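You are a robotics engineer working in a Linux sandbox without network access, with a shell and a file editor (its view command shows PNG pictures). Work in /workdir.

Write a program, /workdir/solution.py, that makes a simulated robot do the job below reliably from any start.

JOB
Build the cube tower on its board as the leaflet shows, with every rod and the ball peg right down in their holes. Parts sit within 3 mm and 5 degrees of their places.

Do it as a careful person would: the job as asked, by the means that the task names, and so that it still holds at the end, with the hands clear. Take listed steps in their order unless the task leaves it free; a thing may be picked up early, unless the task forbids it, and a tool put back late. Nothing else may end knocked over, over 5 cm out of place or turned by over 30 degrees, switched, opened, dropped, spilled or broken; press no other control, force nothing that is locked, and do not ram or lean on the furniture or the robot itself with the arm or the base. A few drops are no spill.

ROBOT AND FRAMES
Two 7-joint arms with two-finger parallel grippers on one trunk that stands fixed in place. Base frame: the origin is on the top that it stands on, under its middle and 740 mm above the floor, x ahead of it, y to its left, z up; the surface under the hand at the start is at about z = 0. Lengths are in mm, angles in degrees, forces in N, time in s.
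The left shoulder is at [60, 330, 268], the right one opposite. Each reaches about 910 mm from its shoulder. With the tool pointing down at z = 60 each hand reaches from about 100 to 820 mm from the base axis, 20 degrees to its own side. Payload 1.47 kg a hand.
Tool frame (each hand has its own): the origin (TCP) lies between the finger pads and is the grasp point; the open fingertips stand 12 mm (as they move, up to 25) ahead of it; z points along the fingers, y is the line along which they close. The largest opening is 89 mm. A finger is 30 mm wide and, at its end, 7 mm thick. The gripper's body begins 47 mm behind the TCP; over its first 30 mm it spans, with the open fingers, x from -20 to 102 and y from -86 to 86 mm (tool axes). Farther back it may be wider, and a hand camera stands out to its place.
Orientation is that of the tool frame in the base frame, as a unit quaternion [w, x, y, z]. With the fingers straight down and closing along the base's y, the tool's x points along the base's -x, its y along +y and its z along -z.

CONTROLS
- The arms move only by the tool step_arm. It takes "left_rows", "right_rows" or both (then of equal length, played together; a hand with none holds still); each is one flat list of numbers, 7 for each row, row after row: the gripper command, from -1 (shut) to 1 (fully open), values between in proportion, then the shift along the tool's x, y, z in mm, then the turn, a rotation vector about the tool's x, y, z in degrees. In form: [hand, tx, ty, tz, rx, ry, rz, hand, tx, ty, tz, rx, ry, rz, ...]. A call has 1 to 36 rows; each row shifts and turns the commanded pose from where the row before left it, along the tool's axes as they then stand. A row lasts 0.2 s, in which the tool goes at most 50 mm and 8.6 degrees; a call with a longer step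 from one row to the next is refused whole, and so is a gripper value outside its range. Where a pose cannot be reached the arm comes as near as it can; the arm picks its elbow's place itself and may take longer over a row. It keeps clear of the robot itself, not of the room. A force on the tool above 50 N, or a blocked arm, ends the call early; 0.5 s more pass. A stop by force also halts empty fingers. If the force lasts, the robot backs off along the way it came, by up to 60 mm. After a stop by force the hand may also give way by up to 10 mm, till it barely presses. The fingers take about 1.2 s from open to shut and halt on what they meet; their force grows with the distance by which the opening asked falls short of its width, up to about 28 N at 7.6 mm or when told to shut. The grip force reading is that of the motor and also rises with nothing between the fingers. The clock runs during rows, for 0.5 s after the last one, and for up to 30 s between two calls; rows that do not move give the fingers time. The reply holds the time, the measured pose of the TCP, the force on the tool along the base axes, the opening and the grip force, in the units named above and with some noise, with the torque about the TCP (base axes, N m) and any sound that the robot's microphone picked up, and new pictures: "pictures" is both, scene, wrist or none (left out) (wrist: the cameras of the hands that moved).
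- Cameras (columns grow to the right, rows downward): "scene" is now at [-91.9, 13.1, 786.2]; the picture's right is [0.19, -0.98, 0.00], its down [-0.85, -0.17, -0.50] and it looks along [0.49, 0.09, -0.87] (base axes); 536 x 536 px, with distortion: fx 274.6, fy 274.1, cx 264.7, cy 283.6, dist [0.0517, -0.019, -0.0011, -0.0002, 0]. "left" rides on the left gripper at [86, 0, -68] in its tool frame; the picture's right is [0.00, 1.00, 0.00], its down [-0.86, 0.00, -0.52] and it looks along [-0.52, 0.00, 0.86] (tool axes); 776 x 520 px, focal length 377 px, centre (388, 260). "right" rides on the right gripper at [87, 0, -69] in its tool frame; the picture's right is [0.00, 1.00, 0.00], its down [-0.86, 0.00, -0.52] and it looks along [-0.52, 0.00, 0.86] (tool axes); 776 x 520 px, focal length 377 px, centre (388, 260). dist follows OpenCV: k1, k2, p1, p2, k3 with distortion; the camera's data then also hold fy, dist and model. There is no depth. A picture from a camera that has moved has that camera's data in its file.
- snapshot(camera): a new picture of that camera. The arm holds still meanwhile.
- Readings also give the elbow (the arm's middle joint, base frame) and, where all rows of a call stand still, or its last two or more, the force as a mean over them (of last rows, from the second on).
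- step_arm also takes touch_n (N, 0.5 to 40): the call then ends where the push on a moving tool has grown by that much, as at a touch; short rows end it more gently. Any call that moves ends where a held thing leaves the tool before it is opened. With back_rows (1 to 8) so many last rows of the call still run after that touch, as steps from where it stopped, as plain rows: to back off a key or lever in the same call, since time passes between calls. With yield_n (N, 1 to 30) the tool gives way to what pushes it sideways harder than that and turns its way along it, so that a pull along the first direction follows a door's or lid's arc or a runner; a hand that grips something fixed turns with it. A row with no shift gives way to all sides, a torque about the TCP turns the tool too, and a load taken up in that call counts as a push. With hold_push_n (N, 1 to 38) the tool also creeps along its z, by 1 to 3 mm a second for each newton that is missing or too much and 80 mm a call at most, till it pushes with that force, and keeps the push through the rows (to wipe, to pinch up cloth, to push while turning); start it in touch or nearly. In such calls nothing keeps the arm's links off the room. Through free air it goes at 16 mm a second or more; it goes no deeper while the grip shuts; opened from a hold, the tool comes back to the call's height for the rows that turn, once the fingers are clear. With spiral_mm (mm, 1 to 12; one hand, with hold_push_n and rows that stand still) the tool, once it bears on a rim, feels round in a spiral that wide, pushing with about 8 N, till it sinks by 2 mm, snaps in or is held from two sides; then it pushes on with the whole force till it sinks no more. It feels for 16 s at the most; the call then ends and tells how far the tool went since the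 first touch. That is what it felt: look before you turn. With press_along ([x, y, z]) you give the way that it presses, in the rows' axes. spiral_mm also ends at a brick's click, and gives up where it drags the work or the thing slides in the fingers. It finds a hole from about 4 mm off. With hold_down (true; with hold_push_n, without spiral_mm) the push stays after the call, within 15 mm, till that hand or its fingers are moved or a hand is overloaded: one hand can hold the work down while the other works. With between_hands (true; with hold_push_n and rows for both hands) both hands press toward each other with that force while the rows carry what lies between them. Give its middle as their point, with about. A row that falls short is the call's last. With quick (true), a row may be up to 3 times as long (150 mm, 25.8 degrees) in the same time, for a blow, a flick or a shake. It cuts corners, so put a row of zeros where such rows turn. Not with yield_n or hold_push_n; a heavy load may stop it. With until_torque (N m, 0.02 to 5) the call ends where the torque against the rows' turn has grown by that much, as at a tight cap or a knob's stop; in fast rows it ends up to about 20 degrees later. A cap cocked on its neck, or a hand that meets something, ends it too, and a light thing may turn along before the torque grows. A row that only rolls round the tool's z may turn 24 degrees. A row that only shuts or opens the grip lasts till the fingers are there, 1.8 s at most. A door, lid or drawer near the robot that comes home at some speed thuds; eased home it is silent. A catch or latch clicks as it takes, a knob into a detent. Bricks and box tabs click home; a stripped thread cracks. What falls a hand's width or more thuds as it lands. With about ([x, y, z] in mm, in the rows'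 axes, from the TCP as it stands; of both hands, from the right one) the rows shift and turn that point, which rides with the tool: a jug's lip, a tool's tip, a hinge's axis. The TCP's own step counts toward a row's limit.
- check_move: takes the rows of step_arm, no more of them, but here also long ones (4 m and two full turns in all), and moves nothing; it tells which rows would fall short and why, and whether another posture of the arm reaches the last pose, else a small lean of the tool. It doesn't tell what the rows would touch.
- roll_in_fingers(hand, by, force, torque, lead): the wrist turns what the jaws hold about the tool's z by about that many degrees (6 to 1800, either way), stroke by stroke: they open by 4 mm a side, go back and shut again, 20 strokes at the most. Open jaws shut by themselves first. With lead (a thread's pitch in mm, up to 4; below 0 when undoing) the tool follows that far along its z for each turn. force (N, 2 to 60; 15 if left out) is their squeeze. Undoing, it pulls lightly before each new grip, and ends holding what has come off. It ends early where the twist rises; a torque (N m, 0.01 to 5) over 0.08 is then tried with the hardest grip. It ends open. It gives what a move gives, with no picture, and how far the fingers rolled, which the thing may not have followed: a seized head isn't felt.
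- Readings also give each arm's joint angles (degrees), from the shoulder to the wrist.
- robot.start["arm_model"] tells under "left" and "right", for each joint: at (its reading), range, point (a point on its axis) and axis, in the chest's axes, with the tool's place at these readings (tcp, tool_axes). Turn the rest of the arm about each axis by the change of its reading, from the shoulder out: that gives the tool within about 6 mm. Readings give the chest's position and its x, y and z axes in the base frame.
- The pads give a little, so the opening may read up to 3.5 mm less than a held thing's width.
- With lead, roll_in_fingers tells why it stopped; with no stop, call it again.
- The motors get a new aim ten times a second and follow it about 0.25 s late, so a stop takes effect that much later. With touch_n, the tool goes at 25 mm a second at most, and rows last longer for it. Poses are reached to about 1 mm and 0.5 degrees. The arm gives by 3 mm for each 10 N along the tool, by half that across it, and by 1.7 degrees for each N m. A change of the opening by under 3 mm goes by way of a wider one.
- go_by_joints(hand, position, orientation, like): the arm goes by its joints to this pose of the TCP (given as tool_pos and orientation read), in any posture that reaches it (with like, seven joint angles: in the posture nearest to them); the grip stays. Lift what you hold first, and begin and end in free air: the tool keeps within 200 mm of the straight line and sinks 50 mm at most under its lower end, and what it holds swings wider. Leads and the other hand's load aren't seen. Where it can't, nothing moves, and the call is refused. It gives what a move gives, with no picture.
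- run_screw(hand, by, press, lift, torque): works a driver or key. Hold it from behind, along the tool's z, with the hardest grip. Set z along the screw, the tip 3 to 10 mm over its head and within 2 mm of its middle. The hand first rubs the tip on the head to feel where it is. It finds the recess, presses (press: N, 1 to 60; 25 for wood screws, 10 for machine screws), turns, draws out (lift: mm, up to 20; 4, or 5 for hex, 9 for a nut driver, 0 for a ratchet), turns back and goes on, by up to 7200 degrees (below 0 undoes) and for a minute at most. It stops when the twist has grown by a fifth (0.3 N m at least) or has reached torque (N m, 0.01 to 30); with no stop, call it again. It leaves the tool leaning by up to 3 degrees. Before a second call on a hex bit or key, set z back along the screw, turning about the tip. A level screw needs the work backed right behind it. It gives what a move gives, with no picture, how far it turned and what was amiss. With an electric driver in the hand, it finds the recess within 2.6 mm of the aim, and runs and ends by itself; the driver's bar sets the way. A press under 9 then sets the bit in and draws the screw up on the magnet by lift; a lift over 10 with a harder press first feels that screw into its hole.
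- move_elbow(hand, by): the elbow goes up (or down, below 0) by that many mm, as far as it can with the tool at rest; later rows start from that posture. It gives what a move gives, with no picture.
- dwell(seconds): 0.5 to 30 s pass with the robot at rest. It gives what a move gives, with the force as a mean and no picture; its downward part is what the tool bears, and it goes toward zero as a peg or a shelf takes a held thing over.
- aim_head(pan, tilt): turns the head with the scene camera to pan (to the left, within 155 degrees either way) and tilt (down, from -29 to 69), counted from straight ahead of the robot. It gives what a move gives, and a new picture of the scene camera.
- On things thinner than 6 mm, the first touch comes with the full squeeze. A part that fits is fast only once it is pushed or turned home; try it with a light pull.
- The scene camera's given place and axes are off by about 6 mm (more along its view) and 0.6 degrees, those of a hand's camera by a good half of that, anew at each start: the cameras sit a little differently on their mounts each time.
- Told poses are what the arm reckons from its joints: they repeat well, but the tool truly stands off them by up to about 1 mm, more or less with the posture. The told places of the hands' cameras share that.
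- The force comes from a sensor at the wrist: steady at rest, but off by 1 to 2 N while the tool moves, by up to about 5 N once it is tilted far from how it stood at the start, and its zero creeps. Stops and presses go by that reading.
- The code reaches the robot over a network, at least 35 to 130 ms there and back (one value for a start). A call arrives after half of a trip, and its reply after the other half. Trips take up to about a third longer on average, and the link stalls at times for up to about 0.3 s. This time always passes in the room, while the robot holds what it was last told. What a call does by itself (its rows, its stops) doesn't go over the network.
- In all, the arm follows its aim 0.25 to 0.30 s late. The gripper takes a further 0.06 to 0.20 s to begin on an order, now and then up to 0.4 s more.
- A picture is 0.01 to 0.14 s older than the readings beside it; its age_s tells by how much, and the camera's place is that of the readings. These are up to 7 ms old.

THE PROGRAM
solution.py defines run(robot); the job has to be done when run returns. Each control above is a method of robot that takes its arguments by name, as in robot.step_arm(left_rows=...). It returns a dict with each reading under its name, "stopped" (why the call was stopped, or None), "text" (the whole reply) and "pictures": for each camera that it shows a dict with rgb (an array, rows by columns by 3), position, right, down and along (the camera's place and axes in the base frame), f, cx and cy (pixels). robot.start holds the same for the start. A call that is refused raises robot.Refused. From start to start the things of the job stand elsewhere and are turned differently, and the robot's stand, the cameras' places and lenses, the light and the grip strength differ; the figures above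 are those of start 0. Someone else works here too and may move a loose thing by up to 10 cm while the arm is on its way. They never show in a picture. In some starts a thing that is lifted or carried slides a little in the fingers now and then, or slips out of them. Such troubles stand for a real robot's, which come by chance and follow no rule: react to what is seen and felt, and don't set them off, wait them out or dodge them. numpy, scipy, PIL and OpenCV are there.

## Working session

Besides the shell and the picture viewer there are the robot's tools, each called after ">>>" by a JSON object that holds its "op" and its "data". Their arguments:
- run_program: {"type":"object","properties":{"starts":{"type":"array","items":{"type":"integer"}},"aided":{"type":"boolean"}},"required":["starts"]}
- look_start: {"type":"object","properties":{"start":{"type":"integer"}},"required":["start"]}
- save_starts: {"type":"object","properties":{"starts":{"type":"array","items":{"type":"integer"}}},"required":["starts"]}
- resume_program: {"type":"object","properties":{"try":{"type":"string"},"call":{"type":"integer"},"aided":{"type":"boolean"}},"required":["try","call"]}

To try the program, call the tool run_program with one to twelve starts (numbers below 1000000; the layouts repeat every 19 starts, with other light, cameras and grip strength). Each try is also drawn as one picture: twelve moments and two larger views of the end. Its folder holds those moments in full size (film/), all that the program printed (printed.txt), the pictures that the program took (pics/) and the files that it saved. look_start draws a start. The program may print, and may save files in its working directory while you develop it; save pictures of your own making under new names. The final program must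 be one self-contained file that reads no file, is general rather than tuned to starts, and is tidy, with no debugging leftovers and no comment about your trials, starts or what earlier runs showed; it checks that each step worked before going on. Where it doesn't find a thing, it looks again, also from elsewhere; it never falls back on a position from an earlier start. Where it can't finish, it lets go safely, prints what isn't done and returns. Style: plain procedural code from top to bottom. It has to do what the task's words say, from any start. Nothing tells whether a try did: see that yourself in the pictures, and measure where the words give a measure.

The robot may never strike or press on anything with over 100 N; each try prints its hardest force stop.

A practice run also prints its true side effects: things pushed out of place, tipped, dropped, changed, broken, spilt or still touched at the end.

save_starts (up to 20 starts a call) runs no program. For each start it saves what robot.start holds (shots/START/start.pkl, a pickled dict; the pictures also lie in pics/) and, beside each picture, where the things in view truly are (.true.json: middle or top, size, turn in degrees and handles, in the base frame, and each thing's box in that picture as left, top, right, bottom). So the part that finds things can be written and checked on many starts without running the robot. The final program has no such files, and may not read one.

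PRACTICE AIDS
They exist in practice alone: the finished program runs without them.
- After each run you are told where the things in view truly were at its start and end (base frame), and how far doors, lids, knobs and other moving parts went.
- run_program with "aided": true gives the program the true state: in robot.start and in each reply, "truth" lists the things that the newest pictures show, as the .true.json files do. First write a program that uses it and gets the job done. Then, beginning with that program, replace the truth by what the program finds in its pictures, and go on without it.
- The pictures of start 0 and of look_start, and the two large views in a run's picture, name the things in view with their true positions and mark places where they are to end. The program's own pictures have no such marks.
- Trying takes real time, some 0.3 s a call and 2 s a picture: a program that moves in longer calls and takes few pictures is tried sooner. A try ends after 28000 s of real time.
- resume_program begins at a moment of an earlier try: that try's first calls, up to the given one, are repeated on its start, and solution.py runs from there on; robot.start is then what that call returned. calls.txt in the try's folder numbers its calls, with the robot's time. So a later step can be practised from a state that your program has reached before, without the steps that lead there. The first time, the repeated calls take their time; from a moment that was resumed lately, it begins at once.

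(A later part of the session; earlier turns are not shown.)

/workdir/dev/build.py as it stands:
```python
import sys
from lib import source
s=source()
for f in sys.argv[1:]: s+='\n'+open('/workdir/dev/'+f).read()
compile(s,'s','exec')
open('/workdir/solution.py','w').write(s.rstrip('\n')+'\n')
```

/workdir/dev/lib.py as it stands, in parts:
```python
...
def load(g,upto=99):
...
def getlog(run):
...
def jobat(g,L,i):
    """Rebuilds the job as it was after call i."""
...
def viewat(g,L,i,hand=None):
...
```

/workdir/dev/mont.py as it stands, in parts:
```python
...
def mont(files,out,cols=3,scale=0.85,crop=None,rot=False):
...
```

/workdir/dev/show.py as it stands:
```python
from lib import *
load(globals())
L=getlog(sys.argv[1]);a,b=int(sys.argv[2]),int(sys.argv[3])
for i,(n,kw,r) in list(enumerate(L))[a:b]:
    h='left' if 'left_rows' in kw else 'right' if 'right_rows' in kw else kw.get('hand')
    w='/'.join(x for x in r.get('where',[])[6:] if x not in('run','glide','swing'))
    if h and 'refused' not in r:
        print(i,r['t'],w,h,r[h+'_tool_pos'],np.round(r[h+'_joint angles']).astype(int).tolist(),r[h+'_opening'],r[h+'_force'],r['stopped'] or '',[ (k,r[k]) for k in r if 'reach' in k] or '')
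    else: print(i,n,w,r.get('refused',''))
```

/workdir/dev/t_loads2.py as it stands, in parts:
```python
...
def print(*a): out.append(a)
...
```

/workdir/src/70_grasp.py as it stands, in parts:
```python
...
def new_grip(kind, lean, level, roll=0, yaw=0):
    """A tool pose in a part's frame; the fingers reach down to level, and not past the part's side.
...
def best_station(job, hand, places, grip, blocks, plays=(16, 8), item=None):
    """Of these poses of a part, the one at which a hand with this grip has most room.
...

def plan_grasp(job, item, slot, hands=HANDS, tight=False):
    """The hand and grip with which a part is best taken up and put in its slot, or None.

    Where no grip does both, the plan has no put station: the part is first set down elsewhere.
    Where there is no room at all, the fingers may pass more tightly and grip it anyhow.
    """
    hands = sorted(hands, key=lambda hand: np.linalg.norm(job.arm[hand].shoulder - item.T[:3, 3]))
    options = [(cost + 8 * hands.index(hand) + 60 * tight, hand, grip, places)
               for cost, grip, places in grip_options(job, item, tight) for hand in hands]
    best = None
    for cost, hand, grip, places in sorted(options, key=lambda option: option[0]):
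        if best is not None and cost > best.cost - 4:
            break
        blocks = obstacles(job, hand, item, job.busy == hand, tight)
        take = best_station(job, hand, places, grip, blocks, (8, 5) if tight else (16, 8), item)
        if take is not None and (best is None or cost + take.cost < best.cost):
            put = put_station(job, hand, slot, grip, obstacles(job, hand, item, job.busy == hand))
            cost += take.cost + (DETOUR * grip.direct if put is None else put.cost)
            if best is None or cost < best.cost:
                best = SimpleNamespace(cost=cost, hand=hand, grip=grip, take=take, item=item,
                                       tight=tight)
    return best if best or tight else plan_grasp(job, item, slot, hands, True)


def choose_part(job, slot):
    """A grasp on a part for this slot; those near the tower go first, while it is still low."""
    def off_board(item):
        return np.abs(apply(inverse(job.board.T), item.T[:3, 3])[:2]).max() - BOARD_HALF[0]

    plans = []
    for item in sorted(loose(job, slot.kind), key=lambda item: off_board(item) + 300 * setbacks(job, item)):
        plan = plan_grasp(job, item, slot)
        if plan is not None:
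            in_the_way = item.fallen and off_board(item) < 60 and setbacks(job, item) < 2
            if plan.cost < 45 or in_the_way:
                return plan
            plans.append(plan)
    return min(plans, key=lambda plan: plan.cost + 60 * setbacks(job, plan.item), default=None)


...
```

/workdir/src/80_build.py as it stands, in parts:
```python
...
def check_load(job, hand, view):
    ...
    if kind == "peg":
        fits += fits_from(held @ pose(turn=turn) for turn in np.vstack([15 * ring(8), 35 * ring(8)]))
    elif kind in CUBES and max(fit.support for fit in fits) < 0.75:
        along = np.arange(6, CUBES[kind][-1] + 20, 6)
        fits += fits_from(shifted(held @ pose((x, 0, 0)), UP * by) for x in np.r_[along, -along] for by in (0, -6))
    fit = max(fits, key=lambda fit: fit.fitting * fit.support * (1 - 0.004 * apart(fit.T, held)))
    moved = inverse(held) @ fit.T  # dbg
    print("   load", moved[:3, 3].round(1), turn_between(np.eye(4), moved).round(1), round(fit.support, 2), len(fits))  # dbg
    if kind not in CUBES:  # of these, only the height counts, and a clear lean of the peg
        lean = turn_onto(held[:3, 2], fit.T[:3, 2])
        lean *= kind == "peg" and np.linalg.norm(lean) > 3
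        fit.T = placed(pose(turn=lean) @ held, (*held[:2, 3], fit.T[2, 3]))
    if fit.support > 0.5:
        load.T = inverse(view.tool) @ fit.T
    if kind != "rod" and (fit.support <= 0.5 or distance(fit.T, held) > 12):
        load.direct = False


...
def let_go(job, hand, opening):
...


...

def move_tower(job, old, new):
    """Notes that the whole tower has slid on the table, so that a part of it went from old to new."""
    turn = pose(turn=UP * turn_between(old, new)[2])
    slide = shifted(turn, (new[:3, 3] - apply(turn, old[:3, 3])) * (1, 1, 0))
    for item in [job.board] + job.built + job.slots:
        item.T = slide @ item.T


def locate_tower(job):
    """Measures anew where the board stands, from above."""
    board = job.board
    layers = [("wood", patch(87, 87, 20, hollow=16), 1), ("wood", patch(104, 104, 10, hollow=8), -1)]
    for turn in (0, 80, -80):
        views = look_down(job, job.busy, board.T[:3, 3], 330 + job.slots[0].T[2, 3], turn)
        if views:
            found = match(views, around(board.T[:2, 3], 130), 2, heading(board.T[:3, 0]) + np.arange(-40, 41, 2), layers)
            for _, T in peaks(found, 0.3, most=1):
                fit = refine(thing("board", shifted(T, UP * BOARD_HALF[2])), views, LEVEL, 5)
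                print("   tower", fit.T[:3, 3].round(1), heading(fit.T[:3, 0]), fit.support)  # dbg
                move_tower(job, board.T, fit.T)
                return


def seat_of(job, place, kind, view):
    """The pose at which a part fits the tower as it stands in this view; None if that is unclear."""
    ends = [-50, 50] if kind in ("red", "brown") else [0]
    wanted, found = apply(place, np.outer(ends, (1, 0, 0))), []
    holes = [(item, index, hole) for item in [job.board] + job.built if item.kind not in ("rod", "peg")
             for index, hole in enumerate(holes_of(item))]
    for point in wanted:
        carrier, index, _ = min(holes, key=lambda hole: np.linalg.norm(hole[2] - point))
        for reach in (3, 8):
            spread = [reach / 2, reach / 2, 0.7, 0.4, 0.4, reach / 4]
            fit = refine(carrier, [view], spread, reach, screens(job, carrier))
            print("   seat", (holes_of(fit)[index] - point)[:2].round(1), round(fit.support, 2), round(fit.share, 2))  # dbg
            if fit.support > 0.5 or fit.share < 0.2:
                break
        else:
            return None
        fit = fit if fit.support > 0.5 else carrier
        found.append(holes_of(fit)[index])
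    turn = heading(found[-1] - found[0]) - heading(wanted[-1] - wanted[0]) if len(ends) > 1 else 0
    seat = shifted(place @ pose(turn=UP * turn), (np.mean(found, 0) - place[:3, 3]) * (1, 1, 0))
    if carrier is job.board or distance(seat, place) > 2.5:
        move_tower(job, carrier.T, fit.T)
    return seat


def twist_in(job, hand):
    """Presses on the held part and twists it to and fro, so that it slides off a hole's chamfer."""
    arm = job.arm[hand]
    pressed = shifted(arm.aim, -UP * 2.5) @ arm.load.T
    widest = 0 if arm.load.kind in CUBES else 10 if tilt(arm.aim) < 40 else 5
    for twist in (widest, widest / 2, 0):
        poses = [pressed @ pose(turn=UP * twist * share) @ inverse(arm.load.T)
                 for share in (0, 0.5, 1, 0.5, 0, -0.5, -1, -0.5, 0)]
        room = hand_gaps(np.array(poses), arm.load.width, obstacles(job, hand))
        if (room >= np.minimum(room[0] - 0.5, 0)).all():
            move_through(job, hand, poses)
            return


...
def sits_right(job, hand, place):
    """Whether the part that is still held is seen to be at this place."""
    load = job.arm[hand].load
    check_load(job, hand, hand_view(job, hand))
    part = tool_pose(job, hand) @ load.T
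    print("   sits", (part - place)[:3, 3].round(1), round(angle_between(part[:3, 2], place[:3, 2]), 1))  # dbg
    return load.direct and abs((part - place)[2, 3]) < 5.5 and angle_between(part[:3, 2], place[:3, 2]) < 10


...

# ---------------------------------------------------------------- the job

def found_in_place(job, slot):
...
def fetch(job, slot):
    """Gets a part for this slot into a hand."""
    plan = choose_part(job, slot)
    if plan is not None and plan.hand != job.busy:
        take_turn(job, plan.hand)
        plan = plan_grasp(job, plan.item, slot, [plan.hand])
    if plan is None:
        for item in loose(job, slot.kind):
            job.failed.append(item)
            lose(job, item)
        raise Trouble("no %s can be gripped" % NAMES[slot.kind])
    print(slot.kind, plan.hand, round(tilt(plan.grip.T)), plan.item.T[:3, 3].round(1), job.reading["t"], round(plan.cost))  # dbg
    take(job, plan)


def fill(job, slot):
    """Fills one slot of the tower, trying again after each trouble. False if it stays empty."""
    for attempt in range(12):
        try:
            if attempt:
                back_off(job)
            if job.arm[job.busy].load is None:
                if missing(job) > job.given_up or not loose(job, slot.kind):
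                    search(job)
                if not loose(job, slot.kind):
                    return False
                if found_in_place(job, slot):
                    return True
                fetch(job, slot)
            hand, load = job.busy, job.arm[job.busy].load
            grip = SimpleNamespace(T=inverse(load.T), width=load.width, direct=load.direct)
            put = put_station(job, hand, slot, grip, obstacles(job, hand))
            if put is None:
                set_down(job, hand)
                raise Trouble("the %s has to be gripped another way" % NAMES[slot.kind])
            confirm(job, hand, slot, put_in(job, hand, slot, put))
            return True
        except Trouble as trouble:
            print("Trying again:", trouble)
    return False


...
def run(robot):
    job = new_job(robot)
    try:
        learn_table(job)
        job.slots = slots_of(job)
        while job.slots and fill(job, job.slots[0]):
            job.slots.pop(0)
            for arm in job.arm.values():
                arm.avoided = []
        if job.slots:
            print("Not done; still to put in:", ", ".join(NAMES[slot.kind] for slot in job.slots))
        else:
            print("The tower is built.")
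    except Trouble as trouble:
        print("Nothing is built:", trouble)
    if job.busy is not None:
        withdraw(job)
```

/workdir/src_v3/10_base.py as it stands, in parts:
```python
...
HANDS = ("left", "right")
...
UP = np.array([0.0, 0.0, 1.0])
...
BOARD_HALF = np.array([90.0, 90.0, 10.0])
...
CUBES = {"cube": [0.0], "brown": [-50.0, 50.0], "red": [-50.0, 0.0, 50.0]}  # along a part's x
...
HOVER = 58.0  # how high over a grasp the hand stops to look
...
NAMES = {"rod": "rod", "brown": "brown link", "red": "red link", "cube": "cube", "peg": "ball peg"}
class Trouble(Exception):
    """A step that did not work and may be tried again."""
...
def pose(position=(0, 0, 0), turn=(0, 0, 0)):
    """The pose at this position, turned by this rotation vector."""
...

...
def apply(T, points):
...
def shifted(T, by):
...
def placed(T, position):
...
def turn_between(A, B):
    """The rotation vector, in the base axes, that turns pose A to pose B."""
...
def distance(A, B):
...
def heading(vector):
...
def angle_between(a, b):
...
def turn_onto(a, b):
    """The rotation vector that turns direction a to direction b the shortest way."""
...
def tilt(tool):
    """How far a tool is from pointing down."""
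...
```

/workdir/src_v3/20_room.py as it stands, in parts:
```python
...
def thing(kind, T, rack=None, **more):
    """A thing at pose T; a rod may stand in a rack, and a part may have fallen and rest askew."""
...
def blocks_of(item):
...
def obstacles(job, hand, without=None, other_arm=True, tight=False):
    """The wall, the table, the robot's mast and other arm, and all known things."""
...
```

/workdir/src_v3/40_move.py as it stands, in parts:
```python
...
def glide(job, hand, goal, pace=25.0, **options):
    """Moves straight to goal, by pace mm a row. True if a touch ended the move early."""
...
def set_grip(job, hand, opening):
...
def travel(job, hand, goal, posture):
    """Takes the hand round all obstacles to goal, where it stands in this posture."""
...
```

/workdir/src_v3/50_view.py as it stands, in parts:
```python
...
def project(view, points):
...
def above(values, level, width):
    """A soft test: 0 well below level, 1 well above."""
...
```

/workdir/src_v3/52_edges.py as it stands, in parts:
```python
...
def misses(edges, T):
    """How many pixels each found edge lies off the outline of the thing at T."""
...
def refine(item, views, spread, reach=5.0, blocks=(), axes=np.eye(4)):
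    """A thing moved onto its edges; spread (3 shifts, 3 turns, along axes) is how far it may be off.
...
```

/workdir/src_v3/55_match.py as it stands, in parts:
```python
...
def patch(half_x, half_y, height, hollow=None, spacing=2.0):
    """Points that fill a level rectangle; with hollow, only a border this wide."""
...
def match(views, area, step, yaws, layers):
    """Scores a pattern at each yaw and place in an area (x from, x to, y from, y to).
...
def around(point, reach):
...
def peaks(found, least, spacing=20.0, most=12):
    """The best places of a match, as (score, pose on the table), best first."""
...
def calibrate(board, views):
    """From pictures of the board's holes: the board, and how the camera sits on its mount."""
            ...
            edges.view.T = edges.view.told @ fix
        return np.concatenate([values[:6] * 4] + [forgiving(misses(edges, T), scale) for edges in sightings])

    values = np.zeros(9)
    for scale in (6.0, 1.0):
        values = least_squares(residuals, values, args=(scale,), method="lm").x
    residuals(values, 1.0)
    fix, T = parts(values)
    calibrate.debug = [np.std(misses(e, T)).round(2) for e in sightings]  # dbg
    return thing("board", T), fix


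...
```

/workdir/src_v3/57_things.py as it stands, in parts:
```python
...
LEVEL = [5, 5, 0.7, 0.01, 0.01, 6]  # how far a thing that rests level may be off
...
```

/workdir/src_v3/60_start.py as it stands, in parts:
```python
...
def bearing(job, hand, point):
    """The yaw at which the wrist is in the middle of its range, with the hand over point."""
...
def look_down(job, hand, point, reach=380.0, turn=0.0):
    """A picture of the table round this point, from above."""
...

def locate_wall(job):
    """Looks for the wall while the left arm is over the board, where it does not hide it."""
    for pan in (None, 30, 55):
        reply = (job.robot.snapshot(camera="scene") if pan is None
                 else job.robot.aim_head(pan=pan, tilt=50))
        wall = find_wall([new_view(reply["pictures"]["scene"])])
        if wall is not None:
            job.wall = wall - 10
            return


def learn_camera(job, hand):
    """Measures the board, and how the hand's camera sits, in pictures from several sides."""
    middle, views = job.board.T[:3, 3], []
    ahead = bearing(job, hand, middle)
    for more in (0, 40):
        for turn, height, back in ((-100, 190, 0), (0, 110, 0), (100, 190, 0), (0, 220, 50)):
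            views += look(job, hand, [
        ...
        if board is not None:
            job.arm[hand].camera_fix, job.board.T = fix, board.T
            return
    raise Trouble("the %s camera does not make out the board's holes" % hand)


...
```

```bash
cd /workdir; python3 - <<'E'
p='src/80_build.py';s=open(p).read()
s=s.replace("""    if kind not in CUBES:  # of these, only the height counts, and a clear lean of the peg
        lean = turn_onto(held[:3, 2], fit.T[:3, 2])
        lean *= kind == "peg" and np.linalg.norm(lean) > 3
""","""    if kind not in CUBES:  # only the height counts, and the peg's lean where its shaft shows well
        lean = turn_onto(held[:3, 2], fit.T[:3, 2])
        lean *= kind == "peg" and fit.fitting > 37 and np.linalg.norm(lean) > 2.5
""")
s=s.replace("""    return load.direct and abs((part - place)[2, 3]) < 5.5 and angle_between(part[:3, 2], place[:3, 2]) < 10""",
"""    return load.direct and distance(part, place) < 6 and angle_between(part[:3, 2], place[:3, 2]) < 10""")
s=s.replace("widest = 0 if arm.load.kind in CUBES else 10 if tilt(arm.aim) < 40 else 5","widest = 0 if arm.load.kind != \"rod\" else 10 if tilt(arm.aim) < 40 else 5")
s=s.replace("for attempt in range(12):","for attempt in range(20):")
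open(p,'w').write(s)
E
cd dev; grep -h 'sits' ../runs/015_*/lines.txt | python3 -c "
import sys,re,numpy as np
A=np.array([[float(x) for x in re.findall(r'-?\d+\.\d*',l)] for l in sys.stdin]);print(len(A))
print(np.percentile(A,[0,1,5,50,95,99,100],axis=0).round(1));print(np.sort(np.linalg.norm(A[:,:3],axis=1))[-12:].round(1))"
grep -h -B8 'gripped another' ../runs/015_start13[01]/lines.txt; cat t_ins.py; python3 t_ins.py 015
```

```text
173
[[-0.7 -1.9 -1.3  0. ]
 [-0.4 -1.7 -1.2  0. ]
 [-0.3 -1.3 -1.1  0.1]
 [ 0.5 -0.2 -0.1  0.2]
 [ 1.4  1.3  0.5 13. ]
 [ 4.5  2.8  0.8 17.9]
 [ 7.7  8.6  2.5 21.4]]
[ 2.3  2.4  2.4  2.4  2.8  3.   3.9  4.1  4.2  4.4  5.7 11.8]
   sits [0.3 0.  0.3] 0.2
   built [ 0.2 -0.4  0.3] [ 0.2 -0.3  0. ] 0.92 1.0
brown left 0 [383.   97.4  14. ] 190.0 2
   load [-0.3  0.   0.3] [-0.2  0.7 -0. ] 0.88 5
Trying again: the brown link slipped out of the fingers
  fallen brown [412.4 -52.2  27.7] 23 True 0.71
brown right 38 [412.4 -52.2  27.7] 221.7 233
   load [ 0.6 -1.2 -0.7] [ 0.7 -0.8  0.6] 0.84 5
Trying again: the brown link has to be gripped another way
--
      10.5
      9.1
      0.7
   load [ 0.  -0.2 -0.2] [0.2 0.4 0. ] 1.0 5
   sits [ 0.1 -0.   0.5] 0.1
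   built [-0.   0.1 -0. ] [ 0. -0. -0.] 0.97 1.0
rod left 30 [ 143.3 -239.8   32. ] 132.5 287
   load [-0.1 -0.3  0.2] [-0.1 -0.3 -0. ] 1.0 5
Trying again: the rod has to be gripped another way
import sys,glob,re
for f in sorted(sum([glob.glob('/workdir/runs/%s*/lines.txt'%a) for a in sys.argv[1:]],[])):
    out=[];cur=None
    for l in open(f):
        w=l.split()
        if not w: continue
        if w[0] in('rod','brown','red','cube','peg') and not l.startswith(' '): cur=[w[0][:2]+w[1][0].upper()+w[2],[]];out.append(cur)
        elif w[0]=='load' and cur: cur[1].append([])
        elif l.startswith('      ') and cur and cur[1]: cur[1][-1].append(float(w[0]))
    print(f.split('/')[-2],' '.join('%s:%s'%(n,'/'.join('%.0f(%d)'%(a[-1],len(a)) if a else '-' for a in t)) for n,t in out))
015_start124 roR12:-/0(1)/- roL12:-/-0(2)/- roL0:-/-0(2)/- roL0:-/0(1)/- brL0:-/-1(1)/- brL0:-/-0(1)/- roL0:-/0(1)/- roR24:-/0(1)/- roL0:-/-1(1)/- roL0:-/0(1)/- reR0:-/0(1)/- reR0:-/-0(1)/- roL0:-/-0(1)/- roL0:-/-0(1)/- reR0:-/0(1)/- roL0:-/-0(1)/- cuL12:-/-0(1)/- peL0:-/-1(1)/-
015_start125 roR0:-/0(2)/- roR0:-/-0(2)/- roL0:-/-0(2)/- roL0:-/0(1)/- brL0:-/0(1)/- brL0:-/0(1)/- roR12:-/0(1)/- roR0:-/-0(1)/- roL0:-/0(1)/- roL0:-/-0(1)/- reR0:-/-0(1)/- reR0:-/-0(1)/- roL0:-/-1(1)/- roL0:-/-1(1)/- reR12:-/-0(1)/- roL12:-/-1(1)/- cuL0:-/-1(1)/- peR0:-/-0(1)/-/-0(1)/-/-0(2)/-/-0(1)/-/-1(1)/-
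015_start126 roR0:-/0(2)/- roL0:-/0(1)/- roR0:-/-1(2)/- roL0:-/0(2)/- brL0:-/0(1)/- brL0:-/-0(1)/- roL0:-/-0(1)/- roL0:-/-1(1)/- roL0:-/-0(1)/- roL12:-/0(1)/- reL0:-/0(1)/- reR0:-/-0(1)/- roL0:-/-0(1)/- roR0:-/-1(1)/- reR0:-/-1(1)/- roL12:-/-0(1)/- cuL12:-/-0(1)/- peR12:-/-1(1)/-
015_start127 roR0:-/0(2)/- roR0:-/-0(2)/- roL12:-/-0(2)/- roR0:-/-0(2)/- brL0:-/-0(1)/- brL0: brL0:-/-0(1)/- roR12:-/0(1)/- roR0:-/0(1)/- roR0:-/0(1)/- roR0:-/0(1)/- reL0:-/0(1)/- reR0:-/-0(1)/- roR12:-/0(1)/- roR0:-/0(1)/- reL12:-/0(1)/- roL12:-/-0(1)/- cuL0:-/-1(1)/- peR0:-/-2(1)/-/-1(1)/-/-1(1)/-/2(5)/- peR0: peR75:-/-/-/-/-/-
015_start128 roR0:-/0(2)/- roL0:-/-0(2)/- roR0:-/0(1)/- roL0:-/0(2)/- brL0:-/0(1)/- brR24: brL36:-/-1(1)/- roR0:-/-0(1)/- roL0:-/0(1)/- roR0:-/-0(1)/- roL0:-/-0(1)/- reR0:-/-0(1)/- reR24:-/-0(1)/- roL0:-/-0(1)/- roR0:-/-0(1)/- reR0:-/0(1)/- roL0:-/0(1)/- cuL0:-/-1(1)/- peR12:-/-1(1)/-/-1(1)/-
015_start129 roL0:-/-1(2)/- roR24:-/1(3)/- roL24:-/0(2)/- roL0:-/0(2)/- brL12:- brL12:-/-1(1)/- brR0:-/0(1)/- roL12:-/0(1)/- roL12:-/-0(1)/- roL24:-/0(2)/- roL0:-/1(1)/- reR0:-/0(1)/- reR0:-/1(1)/- roR0:-/1(1)/- roR24:-/0(1)/- reR0:-/-0(1)/- roL12:-/0(1)/- cuL0:-/-1(1)/- peR0:-/-0(1)/-
015_start130 roL0:-/-0(2)/- roR24:-/-0(2)/- roL0:-/-0(2)/- roR24:-/0(2)/- brL0:- brR38:- brL0:-/-0(1)/- brR0:-/0(1)/- roL0:-/0(1)/- roL0:-/0(1)/- roL0:-/0(1)/- roR24:-/-0(1)/- reR0:-/-0(1)/- reR0:-/0(1)/- roL0:-/-0(1)/- roL12:-/-0(1)/- reR0:-/-0(1)/- roL12:-/-1(1)/- cuL0:-/-1(1)/- peR0:-/-1(1)/-/-1(1)/-
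015_start131 roL24:-/-0(1)/- roR24:-/1(3)/- roL30:- roL24:-/-0(1)/- roL0:-/-0(1)/- brL0:-/0(1)/- brL0:-/0(1)/- roL12:-/0(1)/- roL24:-/-0(1)/- roL0:-/0(1)/- roL12:-/0(1)/- reR0:-/0(1)/- reR0:-/-0(1)/- roL0:-/0(1)/- roL12:-/-0(1)/- reR0:-/-0(1)/- roL24:-/0(1)/- cuL0:-/-1(1)/- peR0:-/-1(1)/-/-1(1)/-/-1(1)/-
015_start132 roL12:-/-0(2)/- roL0:-/1(1)/- roL12:-/-0(2)/- roR24:-/1(2)/- brL0:-/0(1)/- brL0: brL0:-/-0(1)/- roR0:-/0(1)/- roR12:-/-0(1)/- roR0:-/-0(1)/- roL0:-/0(1)/- reR0:-/0(1)/- reR0:-/0(1)/- roR12:-/0(1)/- roR0:-/-0(1)/- reR0:-/-0(1)/- roL12:-/-1(1)/- cuL0:-/-1(1)/- peR12:-/-0(1)/-
```

```bash
cd /workdir/dev; cat > t_slip.py <<'E'
from lib import *
for run_ in sorted(os.listdir('../runs')):
    f=f'/workdir/runs/{run_}/log.pkl'
    if run_<sys.argv[1] or not os.path.exists(f): continue
    L=pickle.load(open(f,'rb'));last=None
    for i,(nm,kw,r) in enumerate(L):
        if 'job' in r and 'left_opening' in r and 'set_grip' not in r['where']:
            for h,l in r['job']['load'].items():
                if l and r[h+'_opening']<(5 if l[0] in('rod','brown') else 19):
                    print(run_,i,h,l[0],len(r['job']['built']),r['where'][-4:],r[h+'_opening'],r[h+'_tool_pos'],(r['stopped'] or '')[:60],r['t'])
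E
python3 t_slip.py 007
```

```text
012_start43 174 left brown 4 ['go_to_any', 'travel', 'glide', 'move_through'] 0.0 [585.5, 124.2, 235.2]  307.1
013_start48 165 left brown 5 ['take', 'take', 'glide', 'move_through'] 4.3 [455.1, 5.9, 94.0]  281.3
013_start48 377 right red 14 ['take', 'take', 'glide', 'move_through'] 10.3 [394.6, -173.6, 119.3]  627.2
014_start115 159 right rod 7 ['fill', 'put_in', 'travel', 'swing'] 0.0 [383.7, -31.0, 137.0] stopped (right hand): the held thing left the tool; the comm 250.2
014_start115 301 right red 14 ['fetch', 'take', 'glide', 'move_through'] 6.4 [556.5, -262.0, 87.8]  487.0
014_start115 343 left red 14 ['fetch', 'take', 'glide', 'move_through'] 0.0 [333.3, 209.3, 87.3]  560.2
014_start122 250 left rod 12 ['fill', 'put_in', 'travel', 'swing'] 0.0 [334.3, 70.3, 191.1] stopped (left hand): the held thing left the tool; the comma 383.1
015_start127 137 left brown 5 ['fetch', 'take', 'glide', 'move_through'] 0.0 [540.0, 421.7, 87.3]  205.8
015_start129 129 left brown 4 ['fill', 'put_in', 'travel', 'swing'] 0.0 [401.1, -83.5, 243.1] stopped (left hand): the held thing left the tool; the comma 207.4
015_start130 127 left brown 4 ['fill', 'put_in', 'travel', 'swing'] 0.0 [386.5, -129.7, 102.7] stopped (left hand): the held thing left the tool; the comma 203.3
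015_start132 134 left brown 5 ['fetch', 'take', 'glide', 'move_through'] 0.0 [445.5, 257.1, 45.7]  201.2
```

```bash
cd /workdir/dev; for a in "015_start127 133 140" "015_start132 130 137" "015_start129 123 131" "015_start130 121 129"; do python3 show.py $a | cut -c1-200; echo; done; python3 - <<'E'
import pickle
for run,i in (('015_start127',135),('015_start132',133),('015_start129',125),('015_start130',123)):
    L=pickle.load(open(f'/workdir/runs/{run}/log.pkl','rb'))
    print(run,[(L[k][2].get('left_finger_force'),L[k][2].get('left_opening')) for k in range(i-2,i+4)])
    print([L[k][2]['text'][-200:] for k in range(i,i+5) if 'thud' in L[k][2]['text'] or 'sound' in L[k][2]['text']])
E
```

```text
133 198.5 fetch/take/move_through left [540.3, 421.4, 82.0] [-8, 16, -3, 123, 1, 41, 37] 25.6 [-0.2, 0.4, 0.4]  
134 201.5 fetch/take/move_through left [540.0, 421.5, 29.5] [-8, 22, -2, 124, 2, 33, 36] 25.6 [-0.1, 0.3, 0.4]  
135 203.1 fetch/take/set_grip/move_through left [540.1, 421.6, 29.5] [-8, 22, -2, 124, 2, 33, 36] 9.6 [0.0, 0.4, 0.3]  
136 204.4 fetch/take/move_through left [539.8, 421.5, 45.3] [-8, 20, -3, 124, 2, 36, 36] 9.6 [0.0, 0.3, 0.0]  
137 205.8 fetch/take/move_through left [540.0, 421.7, 87.3] [-8, 15, -3, 123, 1, 42, 37] 0.0 [-0.4, 0.1, 0.4]  
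138 206.5 back_off/move_through left [540.1, 421.7, 87.1] [-8, 15, -3, 123, 1, 42, 37] 0.0 [-0.6, 0.2, 0.5] stopped in row 1 (left hand): the held thing left the tool; the commanded pose is now the me
139 207.5 back_off/move_through left [540.1, 421.7, 87.1] [-8, 15, -3, 123, 1, 42, 37] 0.0 [-0.5, 0.0, 0.5]  

130 snapshot fetch/take/hand_view 
131 195.1 fetch/take/move_through left [445.6, 257.6, 81.9] [28, 0, -18, 144, 0, 36, 6] 25.6 [-0.1, 0.0, -0.2]  
132 198.1 fetch/take/move_through left [445.4, 257.3, 29.3] [27, 9, -16, 145, 6, 26, 2] 25.6 [0.1, -0.2, 0.0]  
133 199.7 fetch/take/set_grip/move_through left [445.3, 257.3, 29.1] [28, 9, -16, 145, 6, 26, 2] 9.6 [0.2, -0.1, 0.1]  
134 201.2 fetch/take/move_through left [445.5, 257.1, 45.7] [28, 6, -17, 145, 4, 29, 4] 0.0 [0.2, -0.1, -0.3]  
135 201.9 back_off/move_through left [445.4, 257.1, 45.4] [28, 6, -17, 145, 4, 29, 4] 0.0 [0.1, -0.2, -0.2] stopped in row 1 (left hand): the held thing left the tool; the commanded pose is now the me
136 202.9 back_off/move_through left [445.4, 257.1, 45.4] [28, 6, -17, 145, 4, 29, 4] 0.0 [0.0, -0.2, -0.1]  

123 198.1 fetch/take/move_through left [564.5, 116.8, 31.7] [13, 27, 10, 120, -24, 24, 44] 25.6 [-0.7, -0.2, -0.3]  
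124 199.7 fetch/take/set_grip/move_through left [564.5, 116.7, 31.7] [13, 27, 10, 120, -24, 24, 44] 9.6 [-0.5, -0.3, -0.2]  
125 201.2 fetch/take/move_through left [563.7, 116.8, 48.1] [12, 25, 11, 120, -22, 26, 43] 9.6 [-0.2, -0.2, -0.5]  
126 202.6 fetch/take/move_through left [564.2, 116.8, 90.0] [11, 20, 14, 120, -18, 31, 40] 9.6 [0.0, 0.2, -0.8]  
127 snapshot fetch/take/hand_view 
128 205.4 put_in/travel/move_through left [563.6, 117.1, 244.9] [9, 6, 16, 110, -9, 54, 32] 9.6 [0.0, -0.2, -0.8]  
129 207.4 put_in/travel left [401.1, -83.5, 243.1] [44, 5, 6, 112, 4, 54, -20] 0.0 [-3.6, -2.8, -0.5] stopped (left hand): the held thing left the tool; the commanded pose is now the measured one 
130 208.4 back_off/move_through left [406.9, -79.0, 243.3] [43, 5, 6, 112, 4, 54, -20] 0.0 [-0.2, -0.2, 0.0]  

121 193.0 fetch/take/move_through left [383.4, 98.5, 82.2] [31, 1, 4, 143, 0, 36, 43] 25.9 [0.0, -0.2, 0.0]  
122 196.1 fetch/take/move_through left [383.2, 98.1, 29.1] [31, 10, 4, 144, -2, 27, 44] 25.9 [0.4, 0.0, 0.1]  
123 197.7 fetch/take/set_grip/move_through left [383.1, 98.1, 29.0] [31, 10, 4, 144, -2, 27, 44] 9.7 [0.6, -0.2, 0.2]  
124 199.1 fetch/take/move_through left [382.8, 98.4, 44.8] [31, 7, 4, 144, -1, 29, 44] 9.7 [-0.1, 0.0, -0.5]  
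125 200.5 fetch/take/move_through left [382.8, 98.1, 87.0] [31, 0, 5, 143, 0, 37, 43] 9.7 [0.0, -0.4, -0.4]  
126 snapshot fetch/take/hand_view 
127 203.3 put_in/travel left [386.5, -129.7, 102.7] [53, 25, 2, 105, -1, 49, -35] 0.0 [0.2, -0.2, -0.2] stopped (left hand): the held thing left the tool; the commanded pose is now the measured one 
128 204.3 back_off/move_through left [386.5, -129.5, 102.8] [53, 25, 2, 105, -1, 49, -35] 0.0 [0.3, -0.1, 0.1]  

015_start127 [(0.1, 25.6), (0.1, 25.6), (27.6, 9.6), (27.8, 9.6), (22.9, 0.0), (22.3, 0.0)]
[]
015_start132 [(0.1, 25.6), (0.1, 25.6), (26.9, 9.6), (20.8, 0.0), (22.1, 0.0), (22.0, 0.0)]
[]
015_start129 [(0.0, 25.6), (28.0, 9.6), (27.8, 9.6), (28.0, 9.6), (None, None), (28.0, 9.6)]
['-0.0001, 0.0001], [0.0001, 1.0, 0.0001], [-0.0001, -0.0001, 1.0]]\nhead pan, tilt: [-7.0, 59.1]\nheard: thud\nstopped (left hand): the held thing left the tool; the commanded pose is now the measured one']
015_start130 [(0.0, 25.9), (0.1, 25.9), (21.4, 9.7), (20.6, 9.7), (21.3, 9.7), (None, None)]
[]
```

```bash
cd /workdir/dev; cat > t_moved.py <<'E'
from lib import *
for run_ in sorted(os.listdir('../runs')):
    f=f'/workdir/runs/{run_}/log.pkl'
    if run_<sys.argv[1] or run_[:3] in('012','013') or not os.path.exists(f): continue
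    L=pickle.load(open(f,'rb'));first=None;seen=[]
    for i,(nm,kw,r) in enumerate(L):
        if 'job' in r and 'fill' in r['where']:
            T=r['job']['things']
            if first is None: first=T
            for k,P in T:
                if k!='rod' and min([np.linalg.norm(P[:3,3]-Q[:3,3]) for kk,Q in first+seen if kk==k]+[999])>8:
                    seen.append((k,P));print(run_,i,k,P[:3,3].round(),'built',len(r['job']['built']),'first',[Q[:2,3].round().tolist() for kk,Q in first if kk==k],r['where'][-5:-2])
E
python3 t_moved.py 007
```

```text
008_start32 355 cube [342. 444.  13.] built 16 first [[366.0, 530.0]] ['run', 'fill', 'take']
014_start115 335 red [334. 209.  14.] built 14 first [[151.0, 31.0], [557.0, -263.0], [500.0, -35.0]] ['take_turn', 'park', 'go_to_any']
014_start120 142 brown [ 302. -530.   14.] built 5 first [[484.0, 174.0], [81.0, 197.0]] ['fetch', 'take', 'set_grip']
014_start122 115 brown [436. 198.  14.] built 4 first [[461.0, 270.0], [411.0, 350.0]] ['fetch', 'take', 'set_grip']
015_start127 410 peg [372. -55.  30.] built 17 first [[369.0, -85.0]] ['fetch', 'take', 'set_grip']
015_start127 423 peg [378. -68.  12.] built 17 first [[369.0, -85.0]] ['fetch', 'take', 'set_grip']
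015_start129 158 brown [562.  99.  14.] built 4 first [[568.0, 118.0], [230.0, 271.0]] ['take_turn', 'park', 'go_to_any']
015_start130 136 brown [412. -52.  28.] built 4 first [[590.0, 165.0], [383.0, 97.0]] ['take_turn', 'park', 'go_to_any']
015_start130 159 brown [ 319. -491.   14.] built 4 first [[590.0, 165.0], [383.0, 97.0]] ['take_turn', 'park', 'go_to_any']
```

```bash
cd /workdir/runs; grep -H -i 'moved\|no longer\|not where' */printed.txt | grep -v 'nothing moved' | cut -c1-150; ls 015_start127; cat 015_start127/calls.txt | head -5
```

```text
008_start32/printed.txt:Trying again: the cube is no longer where it was
012_start39/printed.txt:Trying again: the brown link is no longer where it was
012_start43/printed.txt:Trying again: the rod is no longer where it was
013_start52/printed.txt:Trying again: the ball peg is no longer where it was
013_start52/printed.txt:Trying again: the ball peg is no longer where it was
013_start52/printed.txt:Trying again: the ball peg is no longer where it was
013_start52/printed.txt:Trying again: the ball peg is no longer where it was
013_start52/printed.txt:Trying again: the ball peg is no longer where it was
013_start54/printed.txt:Trying again: the rod is no longer where it was
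014_start122/printed.txt:Trying again: the brown link is no longer where it was
015_start127/printed.txt:Trying again: the ball peg is no longer where it was
calls.txt
film
film.png
lines.txt
log.pkl
pics
printed.txt
solution.py
1 3.7 s go_by_joints
2 9.4 s go_by_joints
3 9.5 s snapshot
4 12.3 s go_by_joints
5 12.3 s snapshot
```

```bash
cd /workdir; python3 - <<'E'
def sub(p,a,b):
    s=open(p).read();assert s.count(a)==1,(p,a,s.count(a));open(p,'w').write(s.replace(a,b))
# calibration must be consistent
sub('src/55_match.py','''    calibrate.debug = [np.std(misses(e, T)).round(2) for e in sightings]  # dbg
    return thing("board", T), fix
''','''    print("   calibration", [np.median(np.abs(misses(e, T))).round(2) for e in sightings])  # dbg
    if max(np.median(np.abs(misses(edges, T))) for edges in sightings) > 2:
        return None, None
    return thing("board", T), fix
''')
s=open('src/80_build.py').read()
a=s.index('def move_tower');b=s.index('def seat_of');s=s[:a]+s[b:];open('src/80_build.py','w').write(s)
sub('src/60_start.py','def locate_wall(job):','''def move_tower(job, old, new):
    """Notes that the whole tower has slid on the table, so that a part of it went from old to new."""
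    turn = pose(turn=UP * turn_between(old, new)[2])
    slide = shifted(turn, (new[:3, 3] - apply(turn, old[:3, 3])) * (1, 1, 0))
    for item in [job.board] + job.built + job.slots:
        item.T = slide @ item.T


def locate_tower(job, hand):
    """Measures anew where the board stands, from above."""
    board = job.board
    reach = 360 + max(item.T[2, 3] for item in [board] + job.built)
    layers = [("wood", patch(87, 87, 20, hollow=16), 1), ("wood", patch(104, 104, 10, hollow=8), -1)]
    yaws = heading(board.T[:3, 0]) + np.arange(-44, 45, 2)
    views = []
    for turn in (0, 80, -80):
        views += look_down(job, hand, board.T[:3, 3], reach, turn)
        for _, T in peaks(match(views, around(board.T[:2, 3], 130), 2, yaws, layers), 0.3, most=1):
            seen = thing("board", shifted(T, UP * BOARD_HALF[2]))
            fit = refine(seen, views, LEVEL, 5)
            print("   tower", _, fit.T[:3, 3].round(1), heading(fit.T[:3, 0]), fit.support, fit.share)  # dbg
            if fit.support > 0.5:
                move_tower(job, board.T, fit.T)
                return


def locate_wall(job):''')
sub('src/60_start.py','''    middle, views = job.board.T[:3, 3], []
    ahead = bearing(job, hand, middle)
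    for more in (0, 40):
''','''    for more in (0, 40, 20):
        middle, views = job.board.T[:3, 3], []
        ahead = bearing(job, hand, middle)
''')
sub('src/60_start.py','''            job.arm[hand].camera_fix, job.board.T = fix, board.T
            return
''','''            job.arm[hand].camera_fix, job.board.T = fix, board.T
            return
        locate_tower(job, hand)
''')
sub('src/80_build.py','locate_tower(job)','locate_tower(job, hand)')
sub('src/70_grasp.py','def choose_part(job, slot):','def choose_part(job, slot, hands=HANDS):')
sub('src/70_grasp.py','plan = plan_grasp(job, item, slot)\n','plan = plan_grasp(job, item, slot, hands)\n')
sub('src/70_grasp.py','def plan_grasp(job, item, slot, hands=HANDS, tight=False):','def plan_grasp(job, item, slot, hands, tight=False):')
sub('src/80_build.py','''        plan = plan_grasp(job, plan.item, slot, [plan.hand])
''','''        plan = choose_part(job, slot, [plan.hand])
''')
sub('src/80_build.py','''# ---------------------------------------------------------------- the job
''','''def cube_askew(job, hand):
    """By how much the cube under the peg is seen to be turned against the board."""
    cube, peg = job.built[-2:]
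    view = hand_view(job, hand)
    fits = [refine(thing("cube", cube.T @ pose(turn=UP * yaw)), [view], [1, 1, 1, 0.5, 0.5, 8], 4,
                   blocks_of(peg)) for yaw in range(-40, 41, 10)]
    fit = max(fits, key=lambda fit: fit.support)
    print("   cube", (heading(fit.T[:3, 0]) - heading(job.board.T[:3, 0]) + 45) % 90 - 45, fit.support)  # dbg
    return abs((heading(fit.T[:3, 0]) - heading(job.board.T[:3, 0]) + 45) % 90 - 45)


def square_cube(job):
    """The cube is free to turn on its rod: squares it between the fingers if the peg has turned it."""
    hand, cube = job.busy, job.built[-2]
    square = placed(job.board.T, cube.T[:3, 3])
    places = [square @ pose(turn=UP * yaw) for yaw in range(0, 360, 90)]
    for _ in range(3):
        if cube_askew(job, hand) < 3:
            return
        grip = new_grip("cube", 0, -4)
        station = best_station(job, hand, places, grip, obstacles(job, hand, cube), (26,))
        if station is None:
            break
        goal = station.place @ grip.T
        set_grip(job, hand, station.opening)
        travel(job, hand, shifted(goal, UP * HOVER), station.posture)
        if not glide(job, hand, goal, pace=5, touch_n=5):
            set_grip(job, hand, grip.width - 2)
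        let_go(job, hand, station.opening)
    raise Trouble("the cube may stand turned on its rod")


# ---------------------------------------------------------------- the job
''')
sub('src/80_build.py','''        if job.slots:
            print("Not done; still to put in:", ", ".join(NAMES[slot.kind] for slot in job.slots))
        else:
            print("The tower is built.")
    except Trouble as trouble:
        print("Nothing is built:", trouble)
''','''        if job.slots:
            raise Trouble("still to put in: " + ", ".join(NAMES[slot.kind] for slot in job.slots))
        square_cube(job)
        print("The tower is built.")
    except Trouble as trouble:
        print("Not done:" if job.built else "Nothing is built:", trouble)
''')
E
cat > dev/t_cube.py <<'E'
from lib import *
load(globals());G=globals()
np.set_printoptions(suppress=True,linewidth=200,precision=1)
ims=[]
for run_ in sorted(os.listdir('../runs')):
    if run_[:3] not in sys.argv[1:]: continue
    L=getlog(run_)
    for i,(n,kw,r) in enumerate(L):
        if 'confirm' in r.get('where',[]) and len(r['job']['built'])==17:
            job=jobat(G,L,i);v=viewat(G,L,i);job.built.append(thing('peg',job.slots[0].T))
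            hand_view=lambda job,hand: v
            print(run_,end='');cube_askew(job,job.busy)
            c=np.int32(project(v,job.built[-2].T[:3,3]));ims.append(np.ascontiguousarray(v.raw['rgb'][max(c[1]-90,0):c[1]+130,c[0]-110:c[0]+110]))
mont(ims,'../v/a.png',7,.9)
E
cd dev; python3 t_cube.py 014 015
```

```text
014_start114   cube -0.914800649063821 0.75
014_start115   cube 3.7560598249801274 0.6511627906976745
014_start116   cube 0.5823436998125544 0.9090909090909091
014_start117   cube 1.1343793096657748 0.9090909090909091
014_start118   cube -0.7713544591111798 0.813953488372093
014_start119   cube 2.1782698003435996 0.7954545454545454
014_start120   cube 2.2084808209931452 0.8181818181818182
014_start121   cube 1.4453553372632655 0.9318181818181818
014_start122   cube 0.7840219767452652 0.9090909090909091
014_start123   cube 0.6261378279874066 0.8409090909090909
015_start124   cube 0.5462753981482393 0.8863636363636364
015_start125   cube 0.4598287608432656 0.9318181818181818
015_start126   cube 2.2363696060712925 0.7954545454545454
015_start127   cube 19.67779084486395 0.26666666666666666
015_start128   cube 3.2428677908375363 0.8181818181818182
015_start129   cube 0.6334742330928691 0.75
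015_start130   cube 0.8337565996305045 0.9772727272727273
015_start131   cube 1.5168292843451354 0.8636363636363636
015_start132   cube -0.7631860060558608 0.8409090909090909
```

View /workdir/v/a.png

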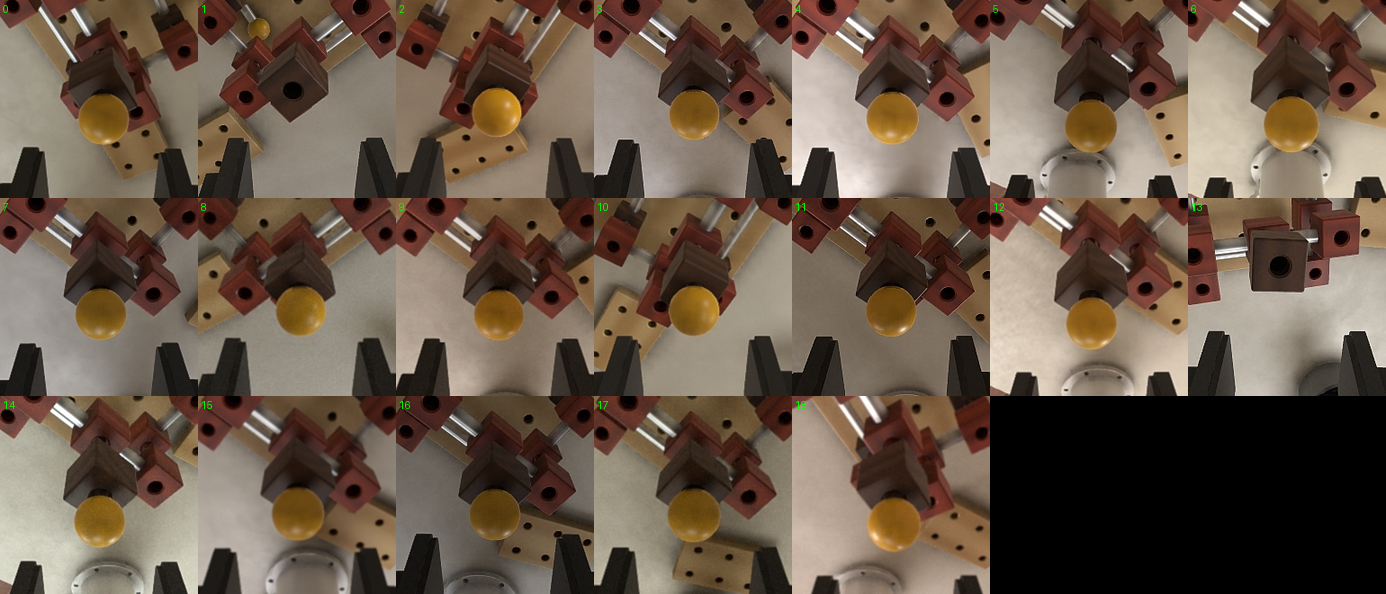

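```bash
cd /workdir; python3 - <<'E'
s=open('src/80_build.py').read()
a=s.index('def cube_askew');b=s.index('# ---------------------------------------------------------------- the job')
s=s[:a]+'''def cube_is_square(job, hand, within):
    """Whether the cube under the peg is seen to stand square to the board."""
    cube, peg = job.built[-2:]
    view = hand_view(job, hand)
    fits = [refine(thing("cube", cube.T @ pose(turn=UP * yaw)), [view], [1, 1, 1, 0.5, 0.5, 8], 4,
                   blocks_of(peg)) for yaw in range(-40, 41, 10)]
    fit = max(fits, key=lambda fit: fit.support)
    turn = (heading(fit.T[:3, 0]) - heading(job.board.T[:3, 0]) + 45) % 90 - 45
    print("   cube", round(turn, 1), round(fit.support, 2))  # dbg
    return fit.support > 0.6 and abs(turn) < within


def square_cube(job, hand):
    """The cube is free to turn on its rod; if the peg has turned it, the fingers set it square."""
    if cube_is_square(job, hand, 2.5):
        return
    cube, grip = job.built[-2], new_grip("cube", 0, -4)
    places = [placed(job.board.T, cube.T[:3, 3]) @ pose(turn=UP * yaw) for yaw in (0, 90, 180, 270)]
    station = best_station(job, hand, places, grip, obstacles(job, hand, cube), plays=[26])
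    if station is not None:
        goal = station.place @ grip.T
        set_grip(job, hand, station.opening)
        travel(job, hand, shifted(goal, UP * HOVER), station.posture)
        if not glide(job, hand, goal, pace=5, touch_n=5):
            set_grip(job, hand, grip.width - 2)
        let_go(job, hand, station.opening)
    if not cube_is_square(job, hand, 5):
        raise Trouble("the cube may stand turned on its rod")


'''+s[b:]
s=s.replace("square_cube(job)\n","square_cube(job, job.busy)\n")
open('src/80_build.py','w').write(s)
E
cat > dev/exp7.py <<'E'

# the belief about the tower is shifted on purpose, and the cube is put in turned
_take=take
def take(job, plan):
    _take(job, plan)
    n=len(job.built);done=job.__dict__.setdefault('done',set())
    if 'rng' not in job.__dict__: job.rng=np.random.default_rng(int(abs(job.board.T[0,3])*100))
    if n in done or n not in (0,2,4,7,10,13,16,17): return
    done.add(n);r=job.rng
    old=job.board.T.copy();d=np.array([r.uniform(-80,30),r.uniform(-40,40),0]);a=r.uniform(-15,15)
    move_tower(job,old,shifted(old@pose(turn=UP*a),d))
    print('shifted',n,d.round(),round(a),'from',old[:2,3].round(1),round(heading(old[:3,0]),1))
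_slots=slots_of
def slots_of(job):
    s=_slots(job);s[-2].T=s[-2].T@pose(turn=UP*17);return s
_lc=learn_camera
def learn_camera(job,hand):
    if hand=='right': job.board.T=shifted(job.board.T@pose(turn=UP*12),(-60,40,0))
    _lc(job,hand)
E
cd dev; python3 build.py exp7.py rec.py
```

```text
(no output)
```

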